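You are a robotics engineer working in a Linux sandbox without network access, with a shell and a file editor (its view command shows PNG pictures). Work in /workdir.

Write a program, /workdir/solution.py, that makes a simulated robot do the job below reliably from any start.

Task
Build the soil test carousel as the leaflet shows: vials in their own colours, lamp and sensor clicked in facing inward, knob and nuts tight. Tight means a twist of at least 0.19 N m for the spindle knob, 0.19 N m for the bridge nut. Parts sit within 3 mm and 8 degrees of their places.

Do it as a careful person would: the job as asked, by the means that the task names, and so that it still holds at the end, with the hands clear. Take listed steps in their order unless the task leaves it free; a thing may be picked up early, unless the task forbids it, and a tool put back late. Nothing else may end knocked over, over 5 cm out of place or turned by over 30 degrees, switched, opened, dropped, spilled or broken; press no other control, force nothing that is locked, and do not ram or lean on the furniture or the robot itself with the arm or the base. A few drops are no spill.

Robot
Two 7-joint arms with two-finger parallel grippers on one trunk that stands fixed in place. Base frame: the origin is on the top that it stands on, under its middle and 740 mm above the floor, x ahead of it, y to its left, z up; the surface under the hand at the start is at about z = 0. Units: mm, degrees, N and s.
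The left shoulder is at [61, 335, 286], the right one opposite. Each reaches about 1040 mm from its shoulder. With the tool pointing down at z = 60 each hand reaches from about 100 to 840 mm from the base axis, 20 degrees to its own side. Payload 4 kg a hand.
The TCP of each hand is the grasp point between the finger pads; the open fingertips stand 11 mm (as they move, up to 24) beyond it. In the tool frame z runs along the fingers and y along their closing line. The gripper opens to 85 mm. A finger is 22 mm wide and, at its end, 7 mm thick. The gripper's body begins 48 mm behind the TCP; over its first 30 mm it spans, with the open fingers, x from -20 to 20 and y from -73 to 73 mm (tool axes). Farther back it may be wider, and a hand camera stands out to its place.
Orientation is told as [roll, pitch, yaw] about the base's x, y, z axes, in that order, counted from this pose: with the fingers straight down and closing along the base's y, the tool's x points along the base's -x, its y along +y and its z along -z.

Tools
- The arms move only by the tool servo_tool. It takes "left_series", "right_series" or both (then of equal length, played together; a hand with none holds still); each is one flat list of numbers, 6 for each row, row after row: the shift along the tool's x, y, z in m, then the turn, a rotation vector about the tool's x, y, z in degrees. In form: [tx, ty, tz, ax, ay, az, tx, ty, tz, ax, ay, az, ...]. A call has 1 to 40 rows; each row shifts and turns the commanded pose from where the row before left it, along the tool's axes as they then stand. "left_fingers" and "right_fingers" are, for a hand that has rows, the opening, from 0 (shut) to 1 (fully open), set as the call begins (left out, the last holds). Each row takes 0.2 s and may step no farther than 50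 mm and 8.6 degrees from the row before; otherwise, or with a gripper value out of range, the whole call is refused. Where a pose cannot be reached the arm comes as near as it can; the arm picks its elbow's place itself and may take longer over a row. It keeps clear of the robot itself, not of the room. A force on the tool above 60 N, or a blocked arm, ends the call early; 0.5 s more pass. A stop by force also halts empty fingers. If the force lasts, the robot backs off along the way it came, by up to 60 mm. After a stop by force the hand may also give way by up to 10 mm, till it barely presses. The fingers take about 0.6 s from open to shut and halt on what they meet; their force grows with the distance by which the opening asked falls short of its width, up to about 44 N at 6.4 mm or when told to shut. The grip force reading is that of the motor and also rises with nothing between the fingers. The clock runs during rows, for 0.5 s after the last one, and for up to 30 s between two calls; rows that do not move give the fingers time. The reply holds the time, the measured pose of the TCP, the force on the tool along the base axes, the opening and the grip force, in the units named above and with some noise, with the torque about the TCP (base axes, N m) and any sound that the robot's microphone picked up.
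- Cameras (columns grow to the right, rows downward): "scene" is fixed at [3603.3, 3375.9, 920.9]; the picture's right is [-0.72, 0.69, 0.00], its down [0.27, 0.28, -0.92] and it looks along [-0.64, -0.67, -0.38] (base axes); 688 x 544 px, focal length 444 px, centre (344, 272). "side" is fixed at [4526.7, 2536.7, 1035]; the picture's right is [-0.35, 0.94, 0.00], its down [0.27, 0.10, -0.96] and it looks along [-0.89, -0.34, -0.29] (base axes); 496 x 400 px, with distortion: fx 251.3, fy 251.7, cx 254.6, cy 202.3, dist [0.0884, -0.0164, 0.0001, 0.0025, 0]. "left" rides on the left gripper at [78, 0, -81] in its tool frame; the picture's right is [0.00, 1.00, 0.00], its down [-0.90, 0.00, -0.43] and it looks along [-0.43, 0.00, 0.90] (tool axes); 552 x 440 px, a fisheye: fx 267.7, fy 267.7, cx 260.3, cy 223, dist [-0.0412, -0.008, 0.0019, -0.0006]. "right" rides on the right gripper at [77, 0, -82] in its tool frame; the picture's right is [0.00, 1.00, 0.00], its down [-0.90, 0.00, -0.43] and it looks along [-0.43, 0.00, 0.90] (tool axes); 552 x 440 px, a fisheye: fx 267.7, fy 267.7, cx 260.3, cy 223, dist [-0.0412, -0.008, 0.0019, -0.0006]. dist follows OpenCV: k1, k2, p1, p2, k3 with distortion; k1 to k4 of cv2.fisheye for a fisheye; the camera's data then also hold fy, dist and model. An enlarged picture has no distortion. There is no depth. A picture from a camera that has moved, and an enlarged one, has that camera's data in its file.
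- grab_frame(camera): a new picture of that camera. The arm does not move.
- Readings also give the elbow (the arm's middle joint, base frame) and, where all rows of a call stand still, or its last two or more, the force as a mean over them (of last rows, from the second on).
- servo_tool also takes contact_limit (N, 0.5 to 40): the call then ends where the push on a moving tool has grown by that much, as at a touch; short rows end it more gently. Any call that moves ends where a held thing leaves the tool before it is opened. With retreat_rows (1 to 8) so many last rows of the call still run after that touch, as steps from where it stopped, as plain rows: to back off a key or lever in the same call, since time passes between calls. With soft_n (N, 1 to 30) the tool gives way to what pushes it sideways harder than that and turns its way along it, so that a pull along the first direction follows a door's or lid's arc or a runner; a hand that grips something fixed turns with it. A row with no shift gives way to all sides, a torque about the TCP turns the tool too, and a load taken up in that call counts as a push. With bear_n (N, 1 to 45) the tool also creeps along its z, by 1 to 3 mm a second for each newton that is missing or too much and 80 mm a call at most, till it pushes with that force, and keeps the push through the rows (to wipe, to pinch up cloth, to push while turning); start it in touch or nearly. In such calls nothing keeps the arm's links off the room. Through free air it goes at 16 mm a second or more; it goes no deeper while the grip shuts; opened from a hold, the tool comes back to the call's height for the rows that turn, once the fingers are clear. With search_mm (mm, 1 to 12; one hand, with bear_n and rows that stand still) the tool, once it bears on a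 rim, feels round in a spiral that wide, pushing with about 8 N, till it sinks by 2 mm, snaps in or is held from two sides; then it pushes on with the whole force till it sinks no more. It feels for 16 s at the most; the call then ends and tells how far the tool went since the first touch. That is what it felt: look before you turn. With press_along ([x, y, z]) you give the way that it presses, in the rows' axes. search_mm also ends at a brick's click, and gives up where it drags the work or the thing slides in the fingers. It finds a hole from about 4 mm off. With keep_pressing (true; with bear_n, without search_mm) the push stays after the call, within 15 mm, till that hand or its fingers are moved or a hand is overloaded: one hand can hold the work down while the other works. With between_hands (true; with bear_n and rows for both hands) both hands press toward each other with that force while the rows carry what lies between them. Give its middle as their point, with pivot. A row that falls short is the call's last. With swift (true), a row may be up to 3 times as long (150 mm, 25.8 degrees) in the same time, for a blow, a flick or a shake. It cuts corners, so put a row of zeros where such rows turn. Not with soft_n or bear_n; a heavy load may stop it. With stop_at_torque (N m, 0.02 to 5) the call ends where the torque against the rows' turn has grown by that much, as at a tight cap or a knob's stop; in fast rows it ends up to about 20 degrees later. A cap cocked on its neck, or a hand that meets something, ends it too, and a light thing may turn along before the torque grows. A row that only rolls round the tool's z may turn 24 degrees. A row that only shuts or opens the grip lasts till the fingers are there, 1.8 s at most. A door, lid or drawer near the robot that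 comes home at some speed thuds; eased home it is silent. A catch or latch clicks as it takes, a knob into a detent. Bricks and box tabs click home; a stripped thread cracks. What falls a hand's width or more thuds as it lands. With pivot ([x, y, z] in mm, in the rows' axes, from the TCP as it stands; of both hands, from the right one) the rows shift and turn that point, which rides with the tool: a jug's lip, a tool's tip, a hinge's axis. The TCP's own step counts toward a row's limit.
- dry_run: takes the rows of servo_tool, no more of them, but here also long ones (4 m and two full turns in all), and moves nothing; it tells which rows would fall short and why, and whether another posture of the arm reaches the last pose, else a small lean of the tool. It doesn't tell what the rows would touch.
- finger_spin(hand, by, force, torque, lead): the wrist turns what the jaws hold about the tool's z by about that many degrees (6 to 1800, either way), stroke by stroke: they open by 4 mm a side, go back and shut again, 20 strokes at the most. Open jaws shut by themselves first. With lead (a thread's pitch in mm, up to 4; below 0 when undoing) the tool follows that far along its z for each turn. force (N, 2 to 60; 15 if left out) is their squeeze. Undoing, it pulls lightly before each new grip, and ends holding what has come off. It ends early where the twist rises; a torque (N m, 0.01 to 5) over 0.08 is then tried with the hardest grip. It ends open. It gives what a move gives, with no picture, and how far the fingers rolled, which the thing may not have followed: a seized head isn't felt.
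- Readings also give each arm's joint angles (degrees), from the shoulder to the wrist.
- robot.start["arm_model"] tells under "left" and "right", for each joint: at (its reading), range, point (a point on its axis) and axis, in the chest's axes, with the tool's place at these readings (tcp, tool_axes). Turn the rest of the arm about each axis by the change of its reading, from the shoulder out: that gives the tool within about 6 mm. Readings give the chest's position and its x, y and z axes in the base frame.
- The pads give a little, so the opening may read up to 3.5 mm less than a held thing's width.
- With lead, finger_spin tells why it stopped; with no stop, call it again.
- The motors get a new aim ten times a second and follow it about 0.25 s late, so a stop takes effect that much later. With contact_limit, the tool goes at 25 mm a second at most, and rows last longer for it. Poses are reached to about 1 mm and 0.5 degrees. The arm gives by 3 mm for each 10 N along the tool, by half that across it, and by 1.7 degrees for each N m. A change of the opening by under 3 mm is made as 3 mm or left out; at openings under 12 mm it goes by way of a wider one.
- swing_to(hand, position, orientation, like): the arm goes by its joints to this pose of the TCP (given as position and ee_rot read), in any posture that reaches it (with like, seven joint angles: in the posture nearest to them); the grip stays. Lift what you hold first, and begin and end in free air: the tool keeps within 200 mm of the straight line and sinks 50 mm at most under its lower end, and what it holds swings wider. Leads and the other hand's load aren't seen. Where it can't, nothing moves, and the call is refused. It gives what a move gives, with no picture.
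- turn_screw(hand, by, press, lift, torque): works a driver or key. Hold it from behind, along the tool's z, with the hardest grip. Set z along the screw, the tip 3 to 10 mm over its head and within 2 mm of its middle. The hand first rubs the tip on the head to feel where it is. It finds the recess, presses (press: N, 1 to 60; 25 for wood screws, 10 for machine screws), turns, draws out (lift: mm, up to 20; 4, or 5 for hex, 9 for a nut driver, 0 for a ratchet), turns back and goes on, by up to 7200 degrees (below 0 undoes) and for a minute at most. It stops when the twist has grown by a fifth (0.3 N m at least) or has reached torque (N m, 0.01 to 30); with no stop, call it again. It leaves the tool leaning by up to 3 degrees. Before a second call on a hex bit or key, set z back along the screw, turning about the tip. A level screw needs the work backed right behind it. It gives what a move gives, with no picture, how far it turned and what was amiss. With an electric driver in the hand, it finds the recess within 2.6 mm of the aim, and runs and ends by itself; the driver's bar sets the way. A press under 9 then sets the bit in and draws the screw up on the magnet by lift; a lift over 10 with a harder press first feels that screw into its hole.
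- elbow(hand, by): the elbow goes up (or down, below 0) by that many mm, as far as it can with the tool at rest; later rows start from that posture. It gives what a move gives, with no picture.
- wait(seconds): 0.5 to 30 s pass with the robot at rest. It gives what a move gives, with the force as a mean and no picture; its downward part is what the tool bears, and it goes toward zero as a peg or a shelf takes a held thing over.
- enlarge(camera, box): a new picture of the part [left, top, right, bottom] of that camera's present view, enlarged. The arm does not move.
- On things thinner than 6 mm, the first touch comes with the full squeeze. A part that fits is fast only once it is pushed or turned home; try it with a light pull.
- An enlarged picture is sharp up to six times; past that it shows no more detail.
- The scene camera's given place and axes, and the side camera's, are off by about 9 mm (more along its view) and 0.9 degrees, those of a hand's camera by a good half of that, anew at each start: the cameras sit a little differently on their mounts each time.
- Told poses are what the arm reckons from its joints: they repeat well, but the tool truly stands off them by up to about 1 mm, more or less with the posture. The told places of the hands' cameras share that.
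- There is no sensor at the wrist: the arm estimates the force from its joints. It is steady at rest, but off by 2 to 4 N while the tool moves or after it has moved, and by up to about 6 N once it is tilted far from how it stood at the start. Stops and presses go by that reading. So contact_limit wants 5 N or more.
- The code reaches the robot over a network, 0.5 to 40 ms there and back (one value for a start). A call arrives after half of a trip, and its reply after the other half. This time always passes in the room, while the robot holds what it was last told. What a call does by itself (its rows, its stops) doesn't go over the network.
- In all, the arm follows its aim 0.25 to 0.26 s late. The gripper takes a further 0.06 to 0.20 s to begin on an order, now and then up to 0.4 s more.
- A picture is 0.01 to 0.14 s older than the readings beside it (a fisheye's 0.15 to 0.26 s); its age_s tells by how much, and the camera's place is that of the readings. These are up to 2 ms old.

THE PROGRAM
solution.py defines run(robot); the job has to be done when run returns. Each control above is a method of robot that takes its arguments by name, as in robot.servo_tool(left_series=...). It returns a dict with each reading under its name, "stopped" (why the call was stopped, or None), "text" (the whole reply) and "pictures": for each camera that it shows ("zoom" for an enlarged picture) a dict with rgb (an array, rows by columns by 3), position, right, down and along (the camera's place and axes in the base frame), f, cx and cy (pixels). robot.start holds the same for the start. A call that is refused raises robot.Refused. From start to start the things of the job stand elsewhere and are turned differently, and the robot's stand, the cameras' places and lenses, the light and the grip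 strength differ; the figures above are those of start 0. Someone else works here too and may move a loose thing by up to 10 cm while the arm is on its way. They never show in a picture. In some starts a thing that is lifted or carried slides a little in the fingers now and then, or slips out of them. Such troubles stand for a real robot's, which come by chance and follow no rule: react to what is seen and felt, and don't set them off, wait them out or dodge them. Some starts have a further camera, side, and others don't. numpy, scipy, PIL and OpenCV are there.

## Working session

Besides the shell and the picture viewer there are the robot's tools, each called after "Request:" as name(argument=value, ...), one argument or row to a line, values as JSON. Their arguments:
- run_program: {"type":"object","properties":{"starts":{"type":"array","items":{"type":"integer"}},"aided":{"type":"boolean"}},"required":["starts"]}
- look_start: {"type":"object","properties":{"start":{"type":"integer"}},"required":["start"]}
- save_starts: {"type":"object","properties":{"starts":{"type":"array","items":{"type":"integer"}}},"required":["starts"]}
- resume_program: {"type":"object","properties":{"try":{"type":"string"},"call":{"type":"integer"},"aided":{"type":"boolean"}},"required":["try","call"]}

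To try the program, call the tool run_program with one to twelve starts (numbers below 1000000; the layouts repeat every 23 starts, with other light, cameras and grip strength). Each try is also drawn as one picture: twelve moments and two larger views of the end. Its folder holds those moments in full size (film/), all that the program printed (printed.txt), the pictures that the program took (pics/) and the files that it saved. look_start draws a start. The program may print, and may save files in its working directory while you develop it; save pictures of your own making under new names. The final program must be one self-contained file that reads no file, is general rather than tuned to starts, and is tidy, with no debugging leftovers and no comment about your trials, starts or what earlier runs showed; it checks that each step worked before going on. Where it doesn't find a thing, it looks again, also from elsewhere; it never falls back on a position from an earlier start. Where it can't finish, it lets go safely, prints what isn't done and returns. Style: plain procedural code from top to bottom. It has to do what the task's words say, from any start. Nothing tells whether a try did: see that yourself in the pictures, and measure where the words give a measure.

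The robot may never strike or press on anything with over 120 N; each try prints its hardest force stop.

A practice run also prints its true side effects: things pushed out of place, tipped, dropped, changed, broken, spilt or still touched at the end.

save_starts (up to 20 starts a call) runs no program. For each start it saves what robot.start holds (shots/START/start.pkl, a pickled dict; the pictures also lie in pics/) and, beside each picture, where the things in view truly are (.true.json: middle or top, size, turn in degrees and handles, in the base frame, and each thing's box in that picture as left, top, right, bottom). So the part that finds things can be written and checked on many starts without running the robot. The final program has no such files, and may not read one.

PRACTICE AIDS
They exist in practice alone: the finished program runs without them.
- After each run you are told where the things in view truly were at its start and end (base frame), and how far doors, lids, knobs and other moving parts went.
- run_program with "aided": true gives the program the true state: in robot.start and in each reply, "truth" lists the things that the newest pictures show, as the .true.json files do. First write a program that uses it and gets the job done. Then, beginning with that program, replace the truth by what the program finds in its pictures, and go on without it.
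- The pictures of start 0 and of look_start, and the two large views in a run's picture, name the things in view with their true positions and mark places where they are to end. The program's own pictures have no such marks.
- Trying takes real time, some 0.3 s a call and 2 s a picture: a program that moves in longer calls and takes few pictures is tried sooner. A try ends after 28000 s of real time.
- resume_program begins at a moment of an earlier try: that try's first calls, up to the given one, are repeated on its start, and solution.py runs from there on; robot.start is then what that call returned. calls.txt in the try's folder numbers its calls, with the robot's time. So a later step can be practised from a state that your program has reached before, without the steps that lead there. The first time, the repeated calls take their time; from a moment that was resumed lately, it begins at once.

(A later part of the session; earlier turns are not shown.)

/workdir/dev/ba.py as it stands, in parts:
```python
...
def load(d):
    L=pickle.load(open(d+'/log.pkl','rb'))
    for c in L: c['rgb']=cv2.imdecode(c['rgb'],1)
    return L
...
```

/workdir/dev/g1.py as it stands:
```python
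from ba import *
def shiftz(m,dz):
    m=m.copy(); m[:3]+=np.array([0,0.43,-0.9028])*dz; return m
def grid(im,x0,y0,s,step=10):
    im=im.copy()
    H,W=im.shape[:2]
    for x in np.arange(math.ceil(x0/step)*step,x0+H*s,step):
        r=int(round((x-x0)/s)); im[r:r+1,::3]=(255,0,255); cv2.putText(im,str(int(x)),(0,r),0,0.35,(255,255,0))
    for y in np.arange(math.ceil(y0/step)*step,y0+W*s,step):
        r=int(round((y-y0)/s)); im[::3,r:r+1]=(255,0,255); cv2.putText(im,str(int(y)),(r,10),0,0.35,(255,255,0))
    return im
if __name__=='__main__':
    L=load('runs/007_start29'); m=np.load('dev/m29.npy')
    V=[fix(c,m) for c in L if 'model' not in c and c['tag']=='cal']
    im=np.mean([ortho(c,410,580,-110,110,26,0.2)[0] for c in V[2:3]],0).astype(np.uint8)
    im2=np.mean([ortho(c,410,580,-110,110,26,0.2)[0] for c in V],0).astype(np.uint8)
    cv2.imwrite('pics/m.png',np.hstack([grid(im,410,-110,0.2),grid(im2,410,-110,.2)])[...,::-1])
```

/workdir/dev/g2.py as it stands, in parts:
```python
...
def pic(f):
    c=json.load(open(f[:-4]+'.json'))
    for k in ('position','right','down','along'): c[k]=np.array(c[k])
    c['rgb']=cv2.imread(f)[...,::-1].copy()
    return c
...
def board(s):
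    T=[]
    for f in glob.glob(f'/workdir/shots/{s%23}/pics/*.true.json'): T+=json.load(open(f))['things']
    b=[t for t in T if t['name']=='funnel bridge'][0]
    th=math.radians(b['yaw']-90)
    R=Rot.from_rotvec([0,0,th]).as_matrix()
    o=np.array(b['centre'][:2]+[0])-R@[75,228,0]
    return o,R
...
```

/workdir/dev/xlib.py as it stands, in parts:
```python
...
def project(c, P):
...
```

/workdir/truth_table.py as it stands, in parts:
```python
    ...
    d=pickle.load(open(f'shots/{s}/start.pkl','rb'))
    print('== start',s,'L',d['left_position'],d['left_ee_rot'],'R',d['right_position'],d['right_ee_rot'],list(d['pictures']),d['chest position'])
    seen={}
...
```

View /workdir/pics/m.png

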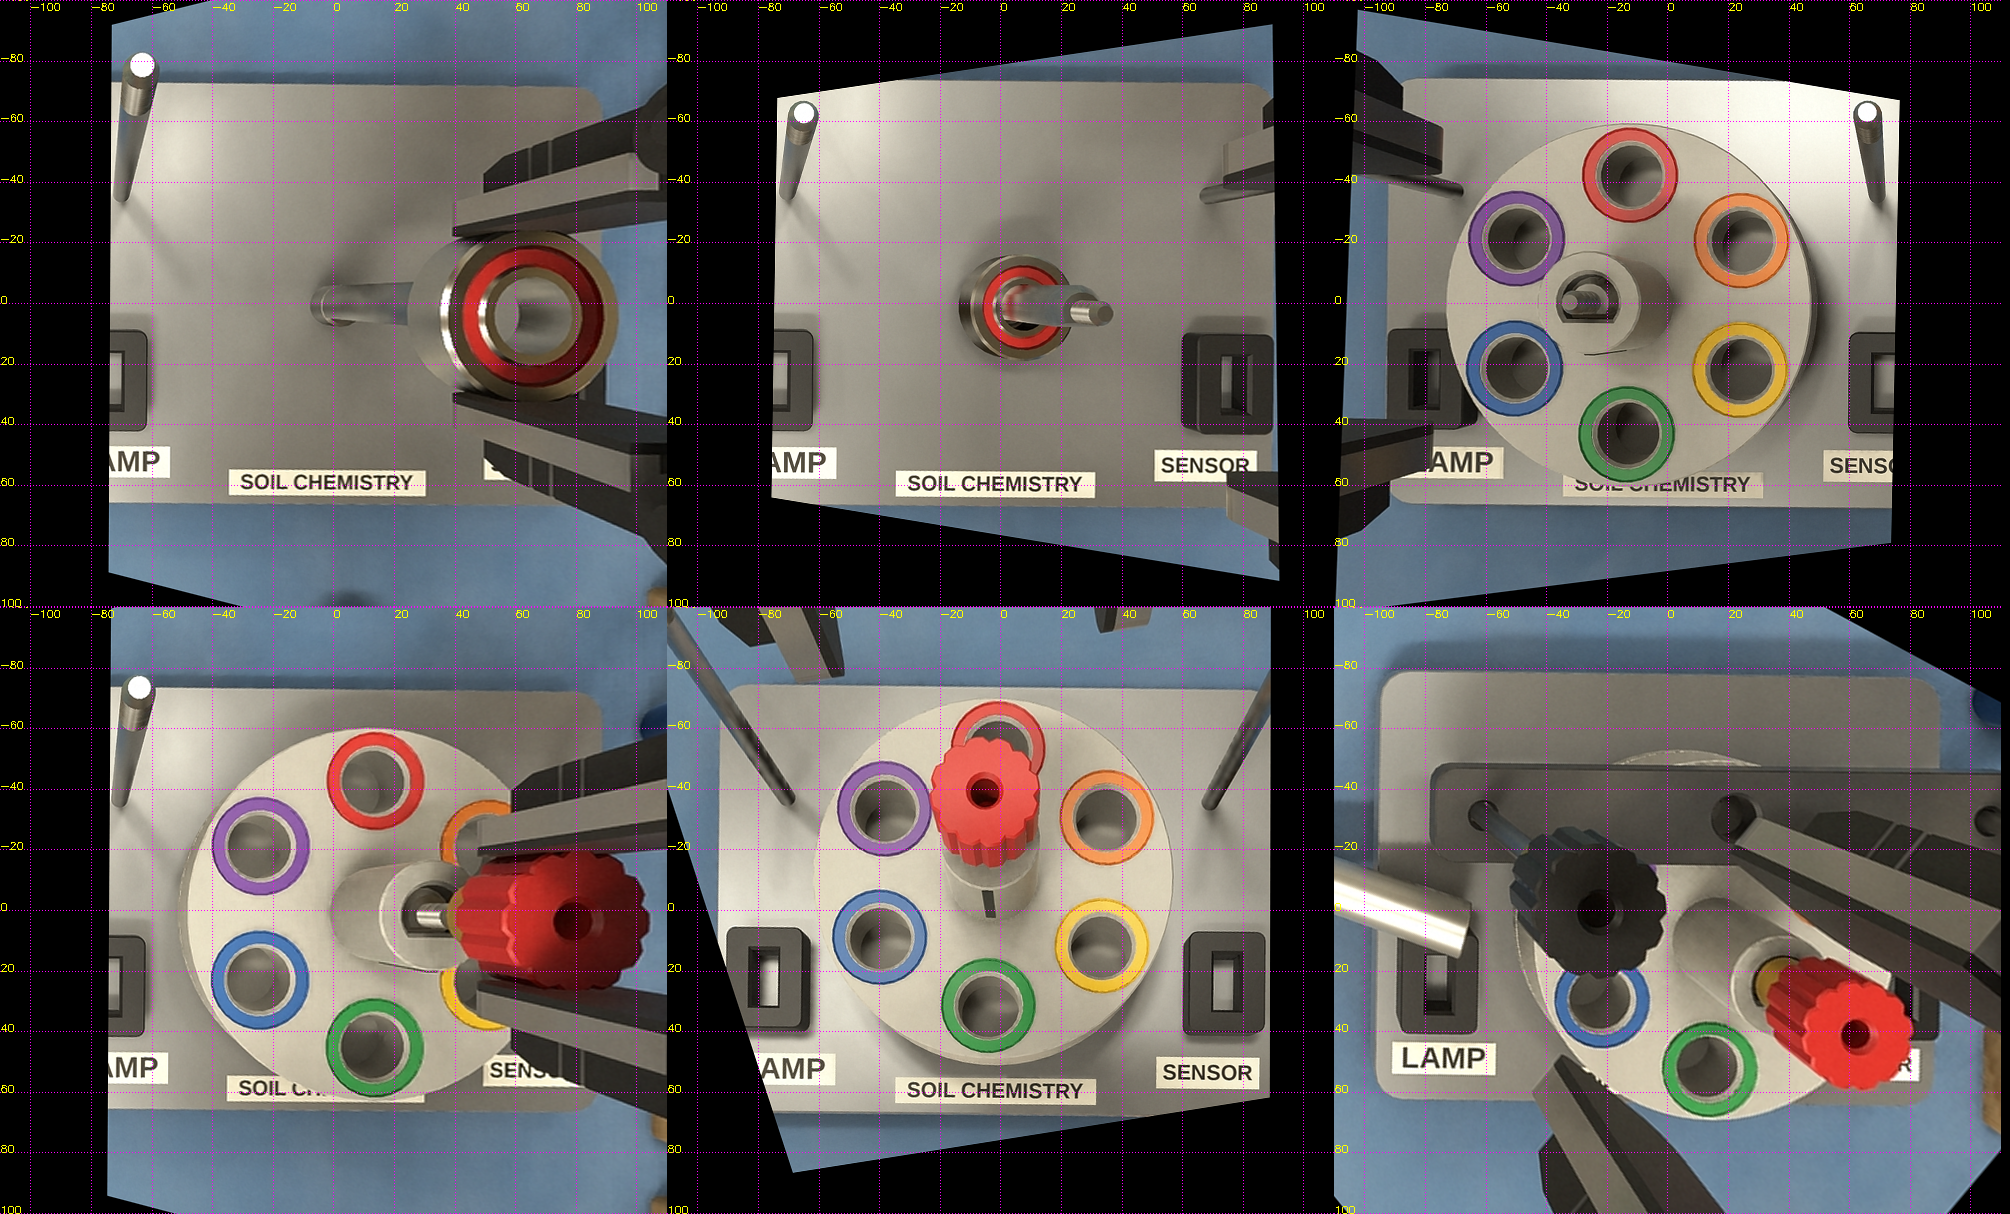

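```bash
cd /workdir
df -h /workdir | tail -1; cat > dev/c2.py <<'E'
from g2 import *
for s in range(23):
    o,R=board(s); out=[]
    for h in ('left','right'):
        c=pic(f'shots/{s}/pics/000_{h}.png')
        def med(x0,x1,y0,y1,z):
            X,Y=np.meshgrid(np.arange(x0,x1,5),np.arange(y0,y1,5))
            u=project(c,np.stack([X,Y,0*X+z],-1).reshape(-1,3)@R.T+o).round().astype(int)
            ok=(u[:,0]>30)&(u[:,0]<500)&(u[:,1]>5)&(u[:,1]<270)
            return np.median(c['rgb'][u[ok,1],u[ok,0]],0) if ok.sum()>30 else np.zeros(3)
        m=med(-40,240,-340,340,11);t=np.maximum(med(270,290,-500,500,0),0)
        f=lambda v:'%3d %3d %3d (%5.2f %5.2f)'%(*v,np.log((v[0]+1)/(v[1]+1)),np.log((v[2]+1)/(v[1]+1)))
        out.append(f(m)+' '+f(t))
    st=pickle.load(open(f'shots/{s}/start.pkl','rb'))
    print(s,' | '.join(out),np.round(st['left_position']).astype(int),np.round(st['right_position']).astype(int))
E
python3 dev/c2.py; python3 - <<'E'
import sys; sys.path.insert(0,'dev')
from g2 import *
ims=[]
for s in (0,3,1,6):
    c=pic(f'shots/{s}/pics/000_scene.png'); c['dist']=None
    u=project(c,[200,0,200]).astype(int)
    ims.append(cv2.resize(c['rgb'][max(0,u[1]-90):u[1]+90,max(0,u[0]-130):u[0]+130],(780,540),interpolation=cv2.INTER_CUBIC))
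cv2.imwrite('pics/m.png',np.vstack([np.hstack(ims[:2]),np.hstack(ims[2:])])[...,::-1])
E
```

```text
/dev/vda        252G  1.8G   80G   3% /
0 140 156 158 (-0.11  0.01) 166 193 146 (-0.15 -0.28) | 120 139 146 (-0.15  0.05) 142 168 133 (-0.16 -0.23) [391 496 326] [376  13 317]
1 151 177 186 (-0.15  0.05) 210 239 206 (-0.13 -0.15) | 116 127 125 (-0.09 -0.02)   0   0   0 ( 0.00  0.00) [543  30 301] [ 421 -443  359]
2 140 163 165 (-0.15  0.01) 164 195 151 (-0.17 -0.25) | 143 155 160 (-0.08  0.03) 166 195 147 (-0.16 -0.28) [440 447 360] [375 -11 318]
3 129 148 153 (-0.14  0.03) 136 164 120 (-0.19 -0.31) | 114 130 138 (-0.13  0.06) 140 161 127 (-0.14 -0.24) [479 258 254] [ 482 -251  282]
4 123 138 144 (-0.11  0.04)   0   0   0 ( 0.00  0.00) | 114 133 146 (-0.15  0.09)   0   0   0 ( 0.00  0.00) [497 220 288] [ 433 -156  304]
5 136 160 173 (-0.16  0.08)   0   0   0 ( 0.00  0.00) | 138 146 145 (-0.06 -0.01) 143 152 103 (-0.06 -0.38) [415 196 316] [ 503 -206  255]
6 113 131 143 (-0.15  0.09)   0   0   0 ( 0.00  0.00) | 116 136 144 (-0.16  0.06) 113 144 104 (-0.24 -0.32) [401 224 316] [ 438 -138  331]
7 125 148 159 (-0.17  0.07)   0   0   0 ( 0.00  0.00) |  97 110 118 (-0.12  0.07)   0   0   0 ( 0.00  0.00) [442 128 253] [ 473 -386  354]
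8 124 146 162 (-0.16  0.10) 133 164 128 (-0.21 -0.25) | 141 161 174 (-0.13  0.08) 157 183 141 (-0.15 -0.26) [464 283 347] [453 -83 264]
9 145 173 193 (-0.18  0.11)   0   0   0 ( 0.00  0.00) | 112 126 129 (-0.12  0.02)   0   0   0 ( 0.00  0.00) [457  55 363] [ 462 -288  324]
10 112 132 136 (-0.16  0.03) 140 169 129 (-0.19 -0.27) | 147 161 166 (-0.09  0.03) 186 202 153 (-0.08 -0.28) [382 496 320] [374  45 352]
11 123 144 165 (-0.16  0.14)   0   0   0 ( 0.00  0.00) | 114 135 144 (-0.17  0.06)   0   0   0 ( 0.00  0.00) [536  86 270] [ 424 -341  309]
12 139 157 174 (-0.12  0.10)   0   0   0 ( 0.00  0.00) | 117 133 138 (-0.13  0.03)   0   0   0 ( 0.00  0.00) [369  75 326] [ 441 -318  333]
13 126 138 146 (-0.09  0.06) 146 168 131 (-0.14 -0.25) | 143 154 159 (-0.07  0.03) 167 177 160 (-0.06 -0.10) [431 454 331] [376  19 312]
14 222 253 254 (-0.13  0.00) 254 255 254 (-0.00 -0.00) | 103 122 132 (-0.17  0.08)   0   0   0 ( 0.00  0.00) [538  73 310] [ 436 -325  309]
15 121 140 153 (-0.14  0.09)   0   0   0 ( 0.00  0.00) | 125 134 141 (-0.07  0.05)   0   0   0 ( 0.00  0.00) [446 112 286] [ 511 -425  322]
16 135 156 171 (-0.14  0.09)   0   0   0 ( 0.00  0.00) | 109 125 133 (-0.14  0.06)   0   0   0 ( 0.00  0.00) [448 106 325] [ 464 -282  308]
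17 116 137 151 (-0.17  0.10)   0   0   0 ( 0.00  0.00) | 120 140 149 (-0.15  0.06) 122 153 112 (-0.22 -0.31) [432 159 301] [ 490 -236  318]
18 145 170 181 (-0.16  0.06)   0   0   0 ( 0.00  0.00) | 125 140 141 (-0.11  0.01)   0   0   0 ( 0.00  0.00) [536  89 269] [ 444 -443  269]
19 121 141 154 (-0.15  0.09)   0   0   0 ( 0.00  0.00) | 133 152 157 (-0.13  0.04) 126 156 112 (-0.21 -0.32) [449 101 304] [ 476 -263  322]
20 137 158 157 (-0.14 -0.01) 158 187 144 (-0.17 -0.26) | 119 135 138 (-0.13  0.02) 141 160 124 (-0.13 -0.25) [490 571 288] [375  25 362]
21 135 162 180 (-0.18  0.10)   0   0   0 ( 0.00  0.00) |  91 103 106 (-0.12  0.03)   0   0   0 ( 0.00  0.00) [459  15 363] [ 449 -397  276]
22 129 154 170 (-0.18  0.10) 165 190 151 (-0.14 -0.23) | 121 142 157 (-0.16  0.10)   0   0   0 ( 0.00  0.00) [462 285 297] [ 434 -153  257]
```

View /workdir/pics/m.png

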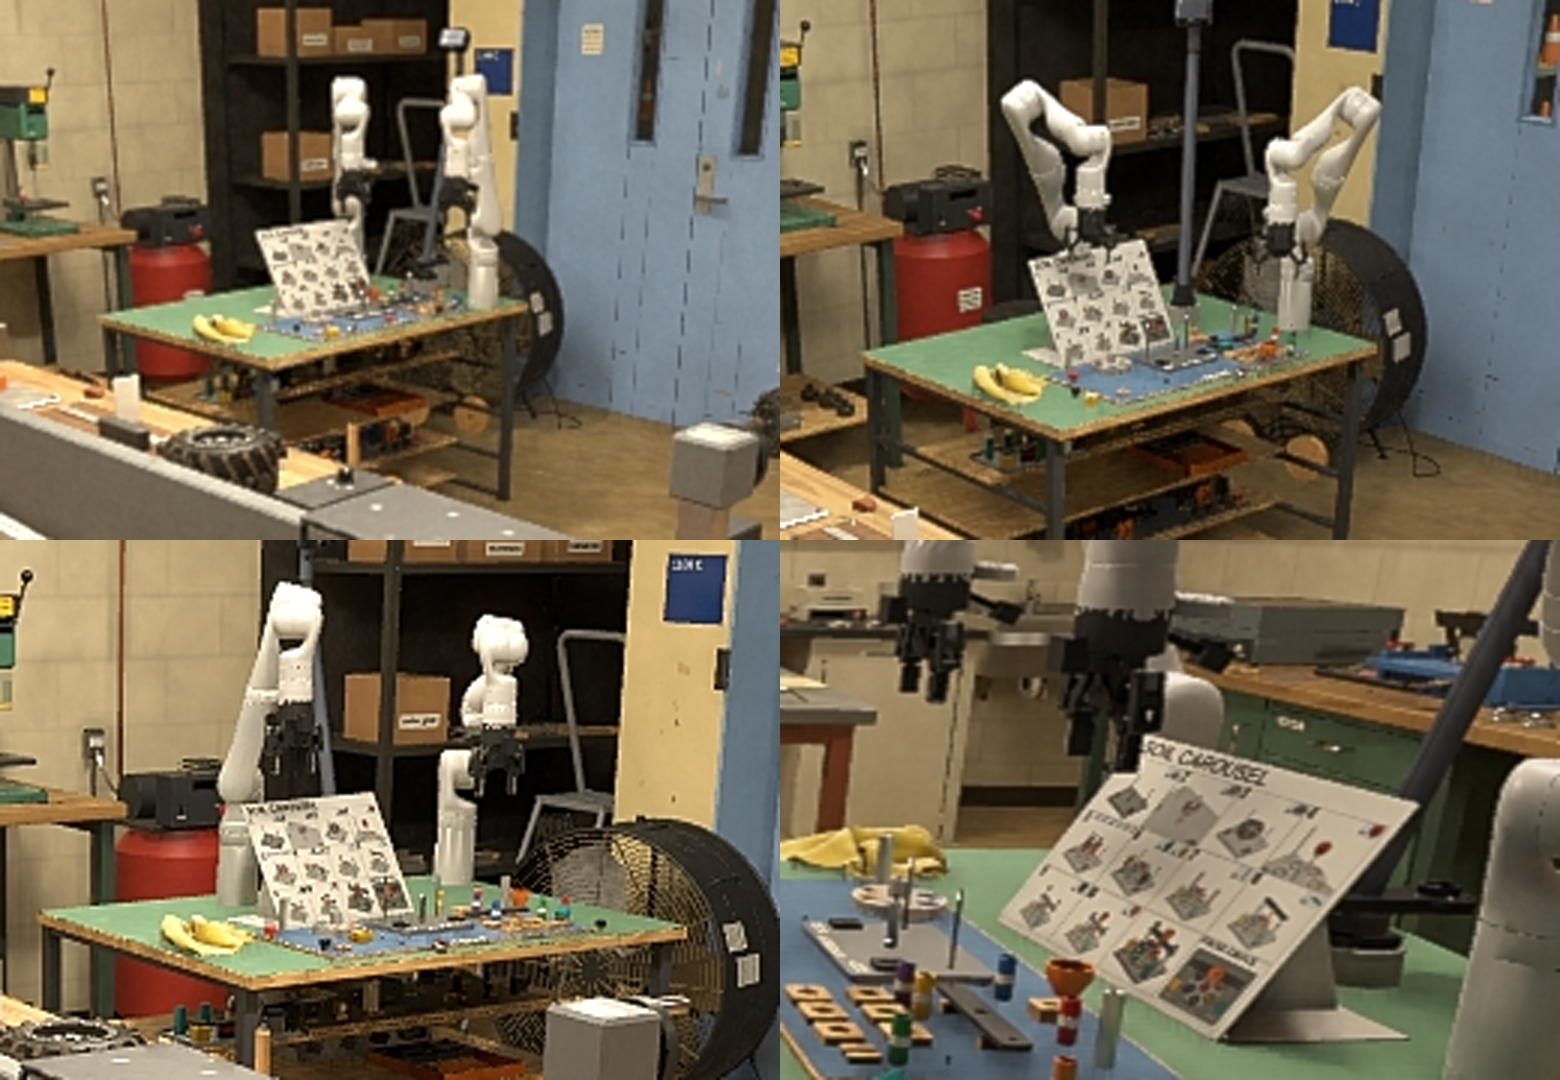

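```bash
mkdir -p /workdir/src && cd /workdir && cat > src/p1_shapes.py <<'E'
"""Builds the soil test carousel.

Every thing is a set of convex solids. The hand cameras find a thing by its colours and measure it
by its edges; a height map of all things keeps the hands clear. A part that cannot be taken the way
it has to go in is first set down in a better pose. Lengths are mm, angles degrees, poses 4 x 4.
The kit's frame has its origin on the table under the spindle, x away from the leaflet and
y toward the sensor.
"""
import functools
import math

import cv2
import numpy as np
from scipy.spatial.transform import Rotation

# ---------------------------------------------------------------- poses

X, Y, Z = np.eye(3)
STILL = np.eye(4)


def shift(x=0.0, y=0.0, z=0.0):
    pose = np.eye(4)
    pose[:3, 3] = x, y, z
    return pose


def turn(vector):
    """The pose turned by a rotation vector in degrees."""
    pose = np.eye(4)
    pose[:3, :3] = Rotation.from_rotvec(vector, degrees=True).as_matrix()
    return pose


def inverse(pose):
    return np.linalg.inv(pose)


def carried(pose, points):
    """Points moved by a pose, or by each of a stack of poses."""
    moved = np.asarray(points, float) @ np.swapaxes(pose[..., :3, :3], -1, -2)
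    return moved + (pose[:3, 3] if pose.ndim == 2 else pose[:, None, :3, 3])


def length(vectors):
    return np.sqrt(np.square(vectors).sum(-1))


def unit(vectors):
    return vectors / np.maximum(length(vectors), 1e-9)[..., None]


def angle_between(a, b):
    return np.degrees(np.arccos(np.clip((unit(a) * unit(b)).sum(-1), -1, 1)))


def turn_of(pose):
    return Rotation.from_matrix(pose[:3, :3]).as_rotvec(degrees=True)


def wrapped(angle):
    return (angle + 180) % 360 - 180


def nudged(pose, step, pivot):
    """The pose shifted by step[:3] and turned by step[3:] (radians) about the pivot."""
    return shift(*(pivot + step[:3])) @ turn(np.degrees(step[3:])) @ shift(*-pivot) @ pose


# ---------------------------------------------------------------- solids

def oblong(a, b, corner=0.0):
    """The outline of a rectangle with half sides a, b and round corners."""
    steps = 0 if corner == 0 else 3 if corner < 4 else 8 if corner < 20 else 16
    ring = []
    for quarter, (sx, sy) in enumerate([(1, 1), (-1, 1), (-1, -1), (1, -1)]):
        for t in np.linspace(quarter, quarter + 1, steps + 1) * math.pi / 2:
            ring.append([sx * (a - corner) + corner * math.cos(t), sy * (b - corner) + corner * math.sin(t)])
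    ring = np.array(ring)
    return ring[length(ring - np.roll(ring, 1, 0)) > 1e-6]


def circle(radius):
    return oblong(radius, radius, radius) * 1.002


def outline(points):
    return cv2.convexHull(np.float32(points))[:, 0].astype(float)


def solid(colour, ring, low, high, pose=STILL, taper=1.0, shown='all', spacing=2.5):
    """A convex solid over an outline, with its planes and with points on its edges and faces.

    shown is 'top' for a mark on a face, 'side' for a band and 'none' for a mere obstacle.
    """
    n = len(ring)
    foot = carried(pose, np.c_[ring, np.full(n, low)])
    head = carried(pose, np.c_[ring * taper, np.full(n, high)])
    up, after = pose[:3, 2], np.roll(np.arange(n), -1)
    normals = unit(np.cross(foot[after] - foot, head - foot))
    planes = np.vstack([np.c_[normals, (normals * foot).sum(1)], [*up, up @ head[0]], [*-up, -up @ foot[0]]])
    sides = normals * (shown in ('all', 'side'))
    top, bottom = up * (shown in ('all', 'top')), -up * (shown == 'all')

    edges = []
    for i, j in enumerate(after):
        rise = unit(head[i] + head[j] - foot[i] - foot[j])
        run = unit(foot[j] - foot[i])
        for start, end, first, second, into_first, into_second in [
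                (head[i], head[j], sides[i], top, -rise, np.cross(up, run)),
                (foot[i], foot[j], sides[i], bottom, rise, np.cross(up, run)),
                (foot[j], head[j], sides[i], sides[j], -run, unit(foot[after[j]] - foot[j]))]:
            if first.any() or second.any():
                count = max(1, round(length(end - start) / spacing))
                edges += [[start + (end - start) * (k + 0.5) / count, unit(end - start),
                           first, second, into_first, into_second] for k in range(count)]

    skin = []
    middle = head.mean(0)
    walls = length(np.cross(foot[after] - foot + head[after] - head, head - foot)) / 2
    lids = length(np.cross(head - middle, head[after] - middle)) / 2
    for face, areas in [('side', walls), ('top', lids), ('bottom', lids / taper ** 2)]:
        count = math.ceil(areas.sum() / (1.4 * spacing) ** 2) if shown in (face, 'all', 'none') else 0
        u = (np.arange(count)[:, None] + 0.5) / max(count, 1)
        v = np.interp(np.arange(count) * 0.618034 % 1, np.r_[0, areas.cumsum()] / areas.sum(), np.arange(n + 1))
        i, part = v.astype(int), (v % 1)[:, None]
        under, over = (rim[i] * (1 - part) + rim[after[i]] * part for rim in (foot, head))
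        if face == 'side':
            skin.append(np.stack([under + (over - under) * u, normals[i]], 1))
        else:
            centre, rim, normal = (middle, over, up) if face == 'top' else (foot.mean(0), under, -up)
            skin.append(np.stack([centre + (rim - centre) * np.sqrt(u), 0 * rim + normal], 1))

    corners = np.vstack([foot, head])
    return dict(colour=colour, shown=shown, corners=corners, planes=planes, centre=corners.mean(0),
                radius=length(corners - corners.mean(0)).max(), area=(1.4 * spacing) ** 2,
                edges=np.array(edges).reshape(-1, 6, 3), skin=np.vstack(skin))


def mark(colour, ring, height, pose=STILL, spacing=2.5):
    return solid(colour, ring, height - 0.05, height, pose, shown='top', spacing=spacing)


def shape(solids, **facts):
    """Solids joined into one thing; a later solid covers an earlier one."""
    skins = []
    for i, piece in enumerate(solids):
        keep = np.ones(len(piece['skin']), bool)
        for j, other in enumerate(solids):
            if j > i or (j < i and other['shown'] == 'all' and piece['shown'] == 'all'):
                keep &= (piece['skin'][:, 0] @ other['planes'][:, :3].T - other['planes'][:, 3]).max(1) > 0.12
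        skins.append(piece['skin'][keep])
    corners = np.vstack([piece['corners'] for piece in solids])
    centre = (corners.min(0) + corners.max(0)) / 2
    return dict(solids=solids, corners=corners, centre=centre, radius=length(corners - centre).max(),
                edges=np.vstack([piece['edges'] for piece in solids]), skin=np.vstack(skins),
                edge_colour=np.concatenate([[piece['colour']] * len(piece['edges']) for piece in solids]),
                skin_colour=np.concatenate([[piece['colour']] * len(s) for piece, s in zip(solids, skins)]),
                skin_area=np.concatenate([[piece['area']] * len(s) for piece, s in zip(solids, skins)]), **facts)


def hidden(points, eye, scene):
    """Which points the scene, a list of (shape, pose), hides from the eye."""
    blocked = np.zeros(len(points), bool)
    sight = unit(points - eye)
    for form, pose in scene:
        offset = carried(pose, form['centre']) - eye
        near = np.flatnonzero(length(np.cross(sight, offset)) < form['radius'])
        if not len(near):
            continue
        back = inverse(pose)
        start, rays = carried(back, eye), (points[near] - eye) @ back[:3, :3].T
        for piece in form['solids']:
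            if piece['shown'] not in ('all', 'none'):
                continue
            close = length(np.cross(unit(rays), piece['centre'] - start)) < piece['radius']
            if close.any():
                slope = rays[close] @ piece['planes'][:, :3].T + 1e-9
                cut = (piece['planes'][:, 3] - 0.15 - piece['planes'][:, :3] @ start) / slope
                enter = np.where(slope < 0, cut, 0).max(1).clip(0)
                leave = np.where(slope > 0, cut, 1).min(1).clip(None, 1)
                blocked[near[close]] |= enter < leave
    return blocked


# ---------------------------------------------------------------- the kit

MAT_TOP, PLATE_TOP = 11.0, 26.0
POST = np.array([-38.8, 73.7])
SOCKET = np.array([26.0, 77.5])
RING_RADIUS = 39.0
RING_ANGLE = dict(green=0, yellow=60, orange=120, red=180, purple=240, blue=300)
FLIP = turn(180 * X)


def ring_place(colour):
    return turn(RING_ANGLE[colour] * Z) @ shift(RING_RADIUS)


def board_shape():
    middle = shift(12.5)
    solids = [solid('wood', oblong(158, 355, 12), 0, MAT_TOP - 0.2, middle, spacing=12),
              mark('mat', oblong(155, 352, 9), MAT_TOP, middle, spacing=12),
              solid('wood', oblong(16, 16, 2), MAT_TOP, 29, shift(-92.5, 190), spacing=5)]
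    for x in (67.5, 127.5):
        solids += [solid('wood', oblong(19, 19, 3), MAT_TOP, 22, shift(x, y), spacing=5) for y in (150, 205, 260)]
    for y in (-319.5, -300.5, 300.5, 319.5):
        solids.append(solid('wood', oblong(15, 4.5), MAT_TOP, 21, shift(122.5, y), spacing=5))
    for y in (178, 278):
        solids.append(solid('wood', oblong(20, 5), MAT_TOP, 25, shift(-12.5, y), spacing=5))
    for x, y, radius in [(122.5, -150, 5.5), (52.5, -150, 2), (122.5, -230, 2), (47.5, 315, 2),
                         (-87.5, -315, 2), (-87.5, 315, 2)]:
        solids.append(solid('steel', circle(radius), MAT_TOP, 19.5, shift(x, y), shown='none'))
    return shape(solids)


def plate_shape():
    solids = [solid('steel', oblong(75, 97.5, 10), MAT_TOP, PLATE_TOP, shift(-4), spacing=6),
              solid('steel', circle(6.85), PLATE_TOP, 83.5, shown='none'),
              solid('steel', circle(2.95), 83.5, 95.3, shown='none'),
              mark('white', oblong(4.5, 35), PLATE_TOP + 0.1, shift(63), spacing=4)]
    for side in (-1, 1):
        socket = shift(SOCKET[0], side * SOCKET[1])
        solids += [solid('steel', circle(2.95), PLATE_TOP, 122, shift(POST[0], side * POST[1]), spacing=4),
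                   solid('black', oblong(17, 12.5, 3), PLATE_TOP, 34, socket),
                   mark('white', oblong(5.5, 18), PLATE_TOP + 0.1, shift(56, side * 74), spacing=4)]
    return shape(solids)


def surroundings_shape():
    """Room for the leaflet on its stand and for the cloth."""
    solids = [solid('any', oblong(140 - 8 * k, 310), 0, 14 + 14 * k, shift(-305 - k * 0.1), shown='none', spacing=99)
              for k in range(0)]
    for k in range(19):
        front = -165 - 8 * k
        solids.append(solid('any', oblong((front + 440) / 2, 310), 0, 14 + 14 * k, shift((front - 440) / 2),
                            shown='none', spacing=200))
    solids.append(solid('any', oblong(110, 108, 30), 0, 50, shift(-120, -495), shown='none', spacing=200))
    return shape(solids)


def bearing_shape():
    solids = [solid('steel', circle(16.7), 0, 12)]
    for face in (STILL, shift(z=12) @ FLIP):
        solids += [mark('red', circle(13.4), 12.02, face, 2), mark('any', circle(10), 12.04, face, 2)]
    return shape(solids, key='red', round=True, flips=True, grips=[(6, 33.4)], slant=0)


def carousel_shape():
    solids = [solid('white', circle(55), 0, 20, spacing=5), solid('white', circle(13.2), 20, 48, spacing=4)]
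    for colour in RING_ANGLE:
        solids += [mark(colour, circle(14.2), 20.3, ring_place(colour), 3),
                   mark('any', circle(10.5), 20.35, ring_place(colour), 3)]
    return shape(solids, key='white', round=False, flips=False, grips=[(38, 26.4)], slant=0)


def nut_shape(colour):
    solids = [solid('brass', circle(7.15), 0, 10, spacing=2), solid(colour, circle(12.4), 10, 24, spacing=2),
              mark('any', circle(3.5), 24.02, spacing=2), mark('any', circle(3.5), 0.02, FLIP, 2)]
    return shape(solids, key=colour, round=True, flips=False, grips=[(17, 25.2)], slant=0)


def vial_shape(colour):
    solids = [solid(colour, circle(8.75), 0, 52.5), solid('white', circle(9), 21, 32.7, shown='side'),
              mark(colour, circle(6.8), 52.52)]
    return shape(solids, key=colour, round=True, flips=False, grips=[(41, 17.8), (26, 18), (12, 17.8)], slant=20)


def module_shape(colour):
    """The lamp or the sensor, with its lens toward y."""
    lens = shift(z=39) @ turn(-90 * X)
    solids = [solid('brass', oblong(9, 4, 1), 0, 8, spacing=2), solid(colour, oblong(15, 12.25, 3), 8, 52, spacing=3),
              solid('black', circle(7.8), 12.25, 16.75, lens, spacing=2), mark('white', circle(6.3), 16.8, lens, 2)]
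    return shape(solids, key=colour, round=False, flips=False, grips=[(39, 30), (28, 30)], slant=0)


def spacer_shape():
    solids = [solid('steel', circle(9), 0, 81, spacing=3),
              mark('black', circle(3.5), 81.02, spacing=2), mark('black', circle(3.5), 0.02, FLIP, 2)]
    return shape(solids, key='steel', round=True, flips=True, grips=[(68, 18), (40.5, 18), (13, 18)], slant=30)


def bridge_shape():
    """The bridge, with its length along y."""
    solids = [solid('black', oblong(14, 88, 5), 0, 8, spacing=4)]
    for face in (STILL, shift(z=8) @ FLIP):
        solids += [mark('any', circle(radius), 8.02, face @ shift(y=y), 2)
                   for y, radius in [(-POST[1], 4.5), (0, 6.7), (POST[1], 4.5)]]
    return shape(solids, key='black', round=False, flips=True, grips=[(4, 28)], slant=20)


def funnel_shape():
    solids = [solid('orange', circle(5.8), 0, 10), solid('orange', circle(5.8), 10, 37, taper=22 / 5.8, spacing=3),
              solid('orange', circle(22), 37, 52, spacing=3), mark('orange', circle(19.3), 52.02, spacing=3)]
    return shape(solids, key='orange', round=True, flips=False, grips=[(45, 44)], slant=40)


# ---------------------------------------------------------------- the hand

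def tip_of(opening):
    """How far the fingertips stand beyond the TCP."""
    return math.sqrt(57.5 ** 2 - (opening / 2 - 5.7) ** 2) - 33


@functools.cache
def hand_shape(opening):
    """The hand in the tool's frame, with points on its fingers and on the rest of it."""
    tip, gap, knee = tip_of(opening), opening / 2, min(76, 65 + opening / 7)
    profiles = [(11, 4, [(gap, tip), (gap + 7, tip), (gap + 7, tip - 38), (gap, tip - 38)]),
                (7.5, 4, [(gap + 6, tip - 5), (gap + 12, tip - 6), (gap + 16, tip - 36), (gap + 6, tip - 38)]),
                (14, 6, [(gap + 1, tip - 40), (gap + 17, tip - 32), (gap + 33, tip - 41), (knee, -66),
                         (knee - 5, -90), (12, -100), (12, -55)]),
                (19.5, 6, [(gap + 1, tip - 46), (gap + 15, tip - 41), (26, -70), (6, -60)])]
    solids = [solid('black', outline(points), -half, half, turn(90 * side * Z) @ turn(90 * X), shown='none', spacing=step)
              for half, step, points in profiles for side in (-1, 1)]
    for ring, low, high, x in [(oblong(20, 42), -80, -47, 0), (oblong(31, 42), -100, -75, 0),
                               (circle(38), -180, -97, 0), (oblong(12, 16), -124, -80, -42),
                               (oblong(18, 15), -124, -80, 81), (oblong(24, 45), -178, -124, 60)]:
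        solids.append(solid('black', ring, low, high, shift(x), shown='none', spacing=6))
    solids.append(solid('white', circle(48), -360, -180, shown='none', spacing=15))
    points = [np.vstack([piece['skin'][:, 0], piece['corners']]) for piece in solids]
    rims = [np.linspace(piece['corners'][i], piece['corners'][i + 4], 6) for piece in solids[:4] for i in range(4)]
    return shape(solids[:8], fingers=np.vstack(points[:4] + rims), body=np.vstack(points[4:]))
E
python3 - <<'E'
s=open('/workdir/src/p1_shapes.py').read()
a=s.index("    solids = [solid('any', oblong(140 - 8")
b=s.index("    for k in range(19):")
s=s[:a]+"    solids = []\n"+s[b:]
open('/workdir/src/p1_shapes.py','w').write(s)
import time
t=time.time(); exec(s)
for f in (board_shape,plate_shape,surroundings_shape,bearing_shape,carousel_shape,lambda:nut_shape('red'),lambda:vial_shape('red'),lambda:module_shape('teal'),spacer_shape,bridge_shape,funnel_shape,lambda:hand_shape(30)):
    m=f(); print(len(m['edges']),len(m['skin']),m['centre'].round(1),round(m['radius']),round(time.time()-t,2))
print(len(m['fingers']),len(m['body']),m['fingers'].min(0),m['fingers'].max(0),tip_of(85),tip_of(25))
import pickle
for k in (0,1,5):
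    st=pickle.load(open(f'/workdir/shots/{k}/start.pkl','rb'))
    print(st['chest position'],[ (j['range'],np.round(j['point']).tolist()) for j in st['arm_model']['right']['joints']] if k==0 and 'joints' in st['arm_model']['right'] else '')
print(list(st['arm_model']['right'])) 
E
```

```text
1642 3352 [12.5  0.  14.5] 385 0.62
1348 1619 [-4.   0.  66.5] 131 0.65
0 47 [-225.  -146.5  133. ] 522 0.67
352 295 [0. 0. 6.] 18 0.69
1056 830 [ 0.  0. 24.] 60 0.74
536 321 [ 0.  0. 12.] 17 0.75
992 276 [ 0.   0.  26.3] 28 0.77
612 446 [ 0.   2.3 26. ] 33 0.79
952 296 [ 0.   0.  40.5] 41 0.8
512 476 [0. 0. 4.] 89 0.83
1088 397 [ 0.  0. 26.] 34 0.85
0 764 [  0.    0.  -38.1] 84 0.87
406 2533 [-11.         -31.         -14.25707054] [11.         31.         23.74292946] 11.181557238286658 24.096497265594152
[-0.2, 0.1, 285.8] 
[0.0, 0.0, 285.6] 
[0.1, -0.1, 285.8] 
['at', 'range', 'point', 'axis', 'slides', 'tcp', 'tool_axes']
```

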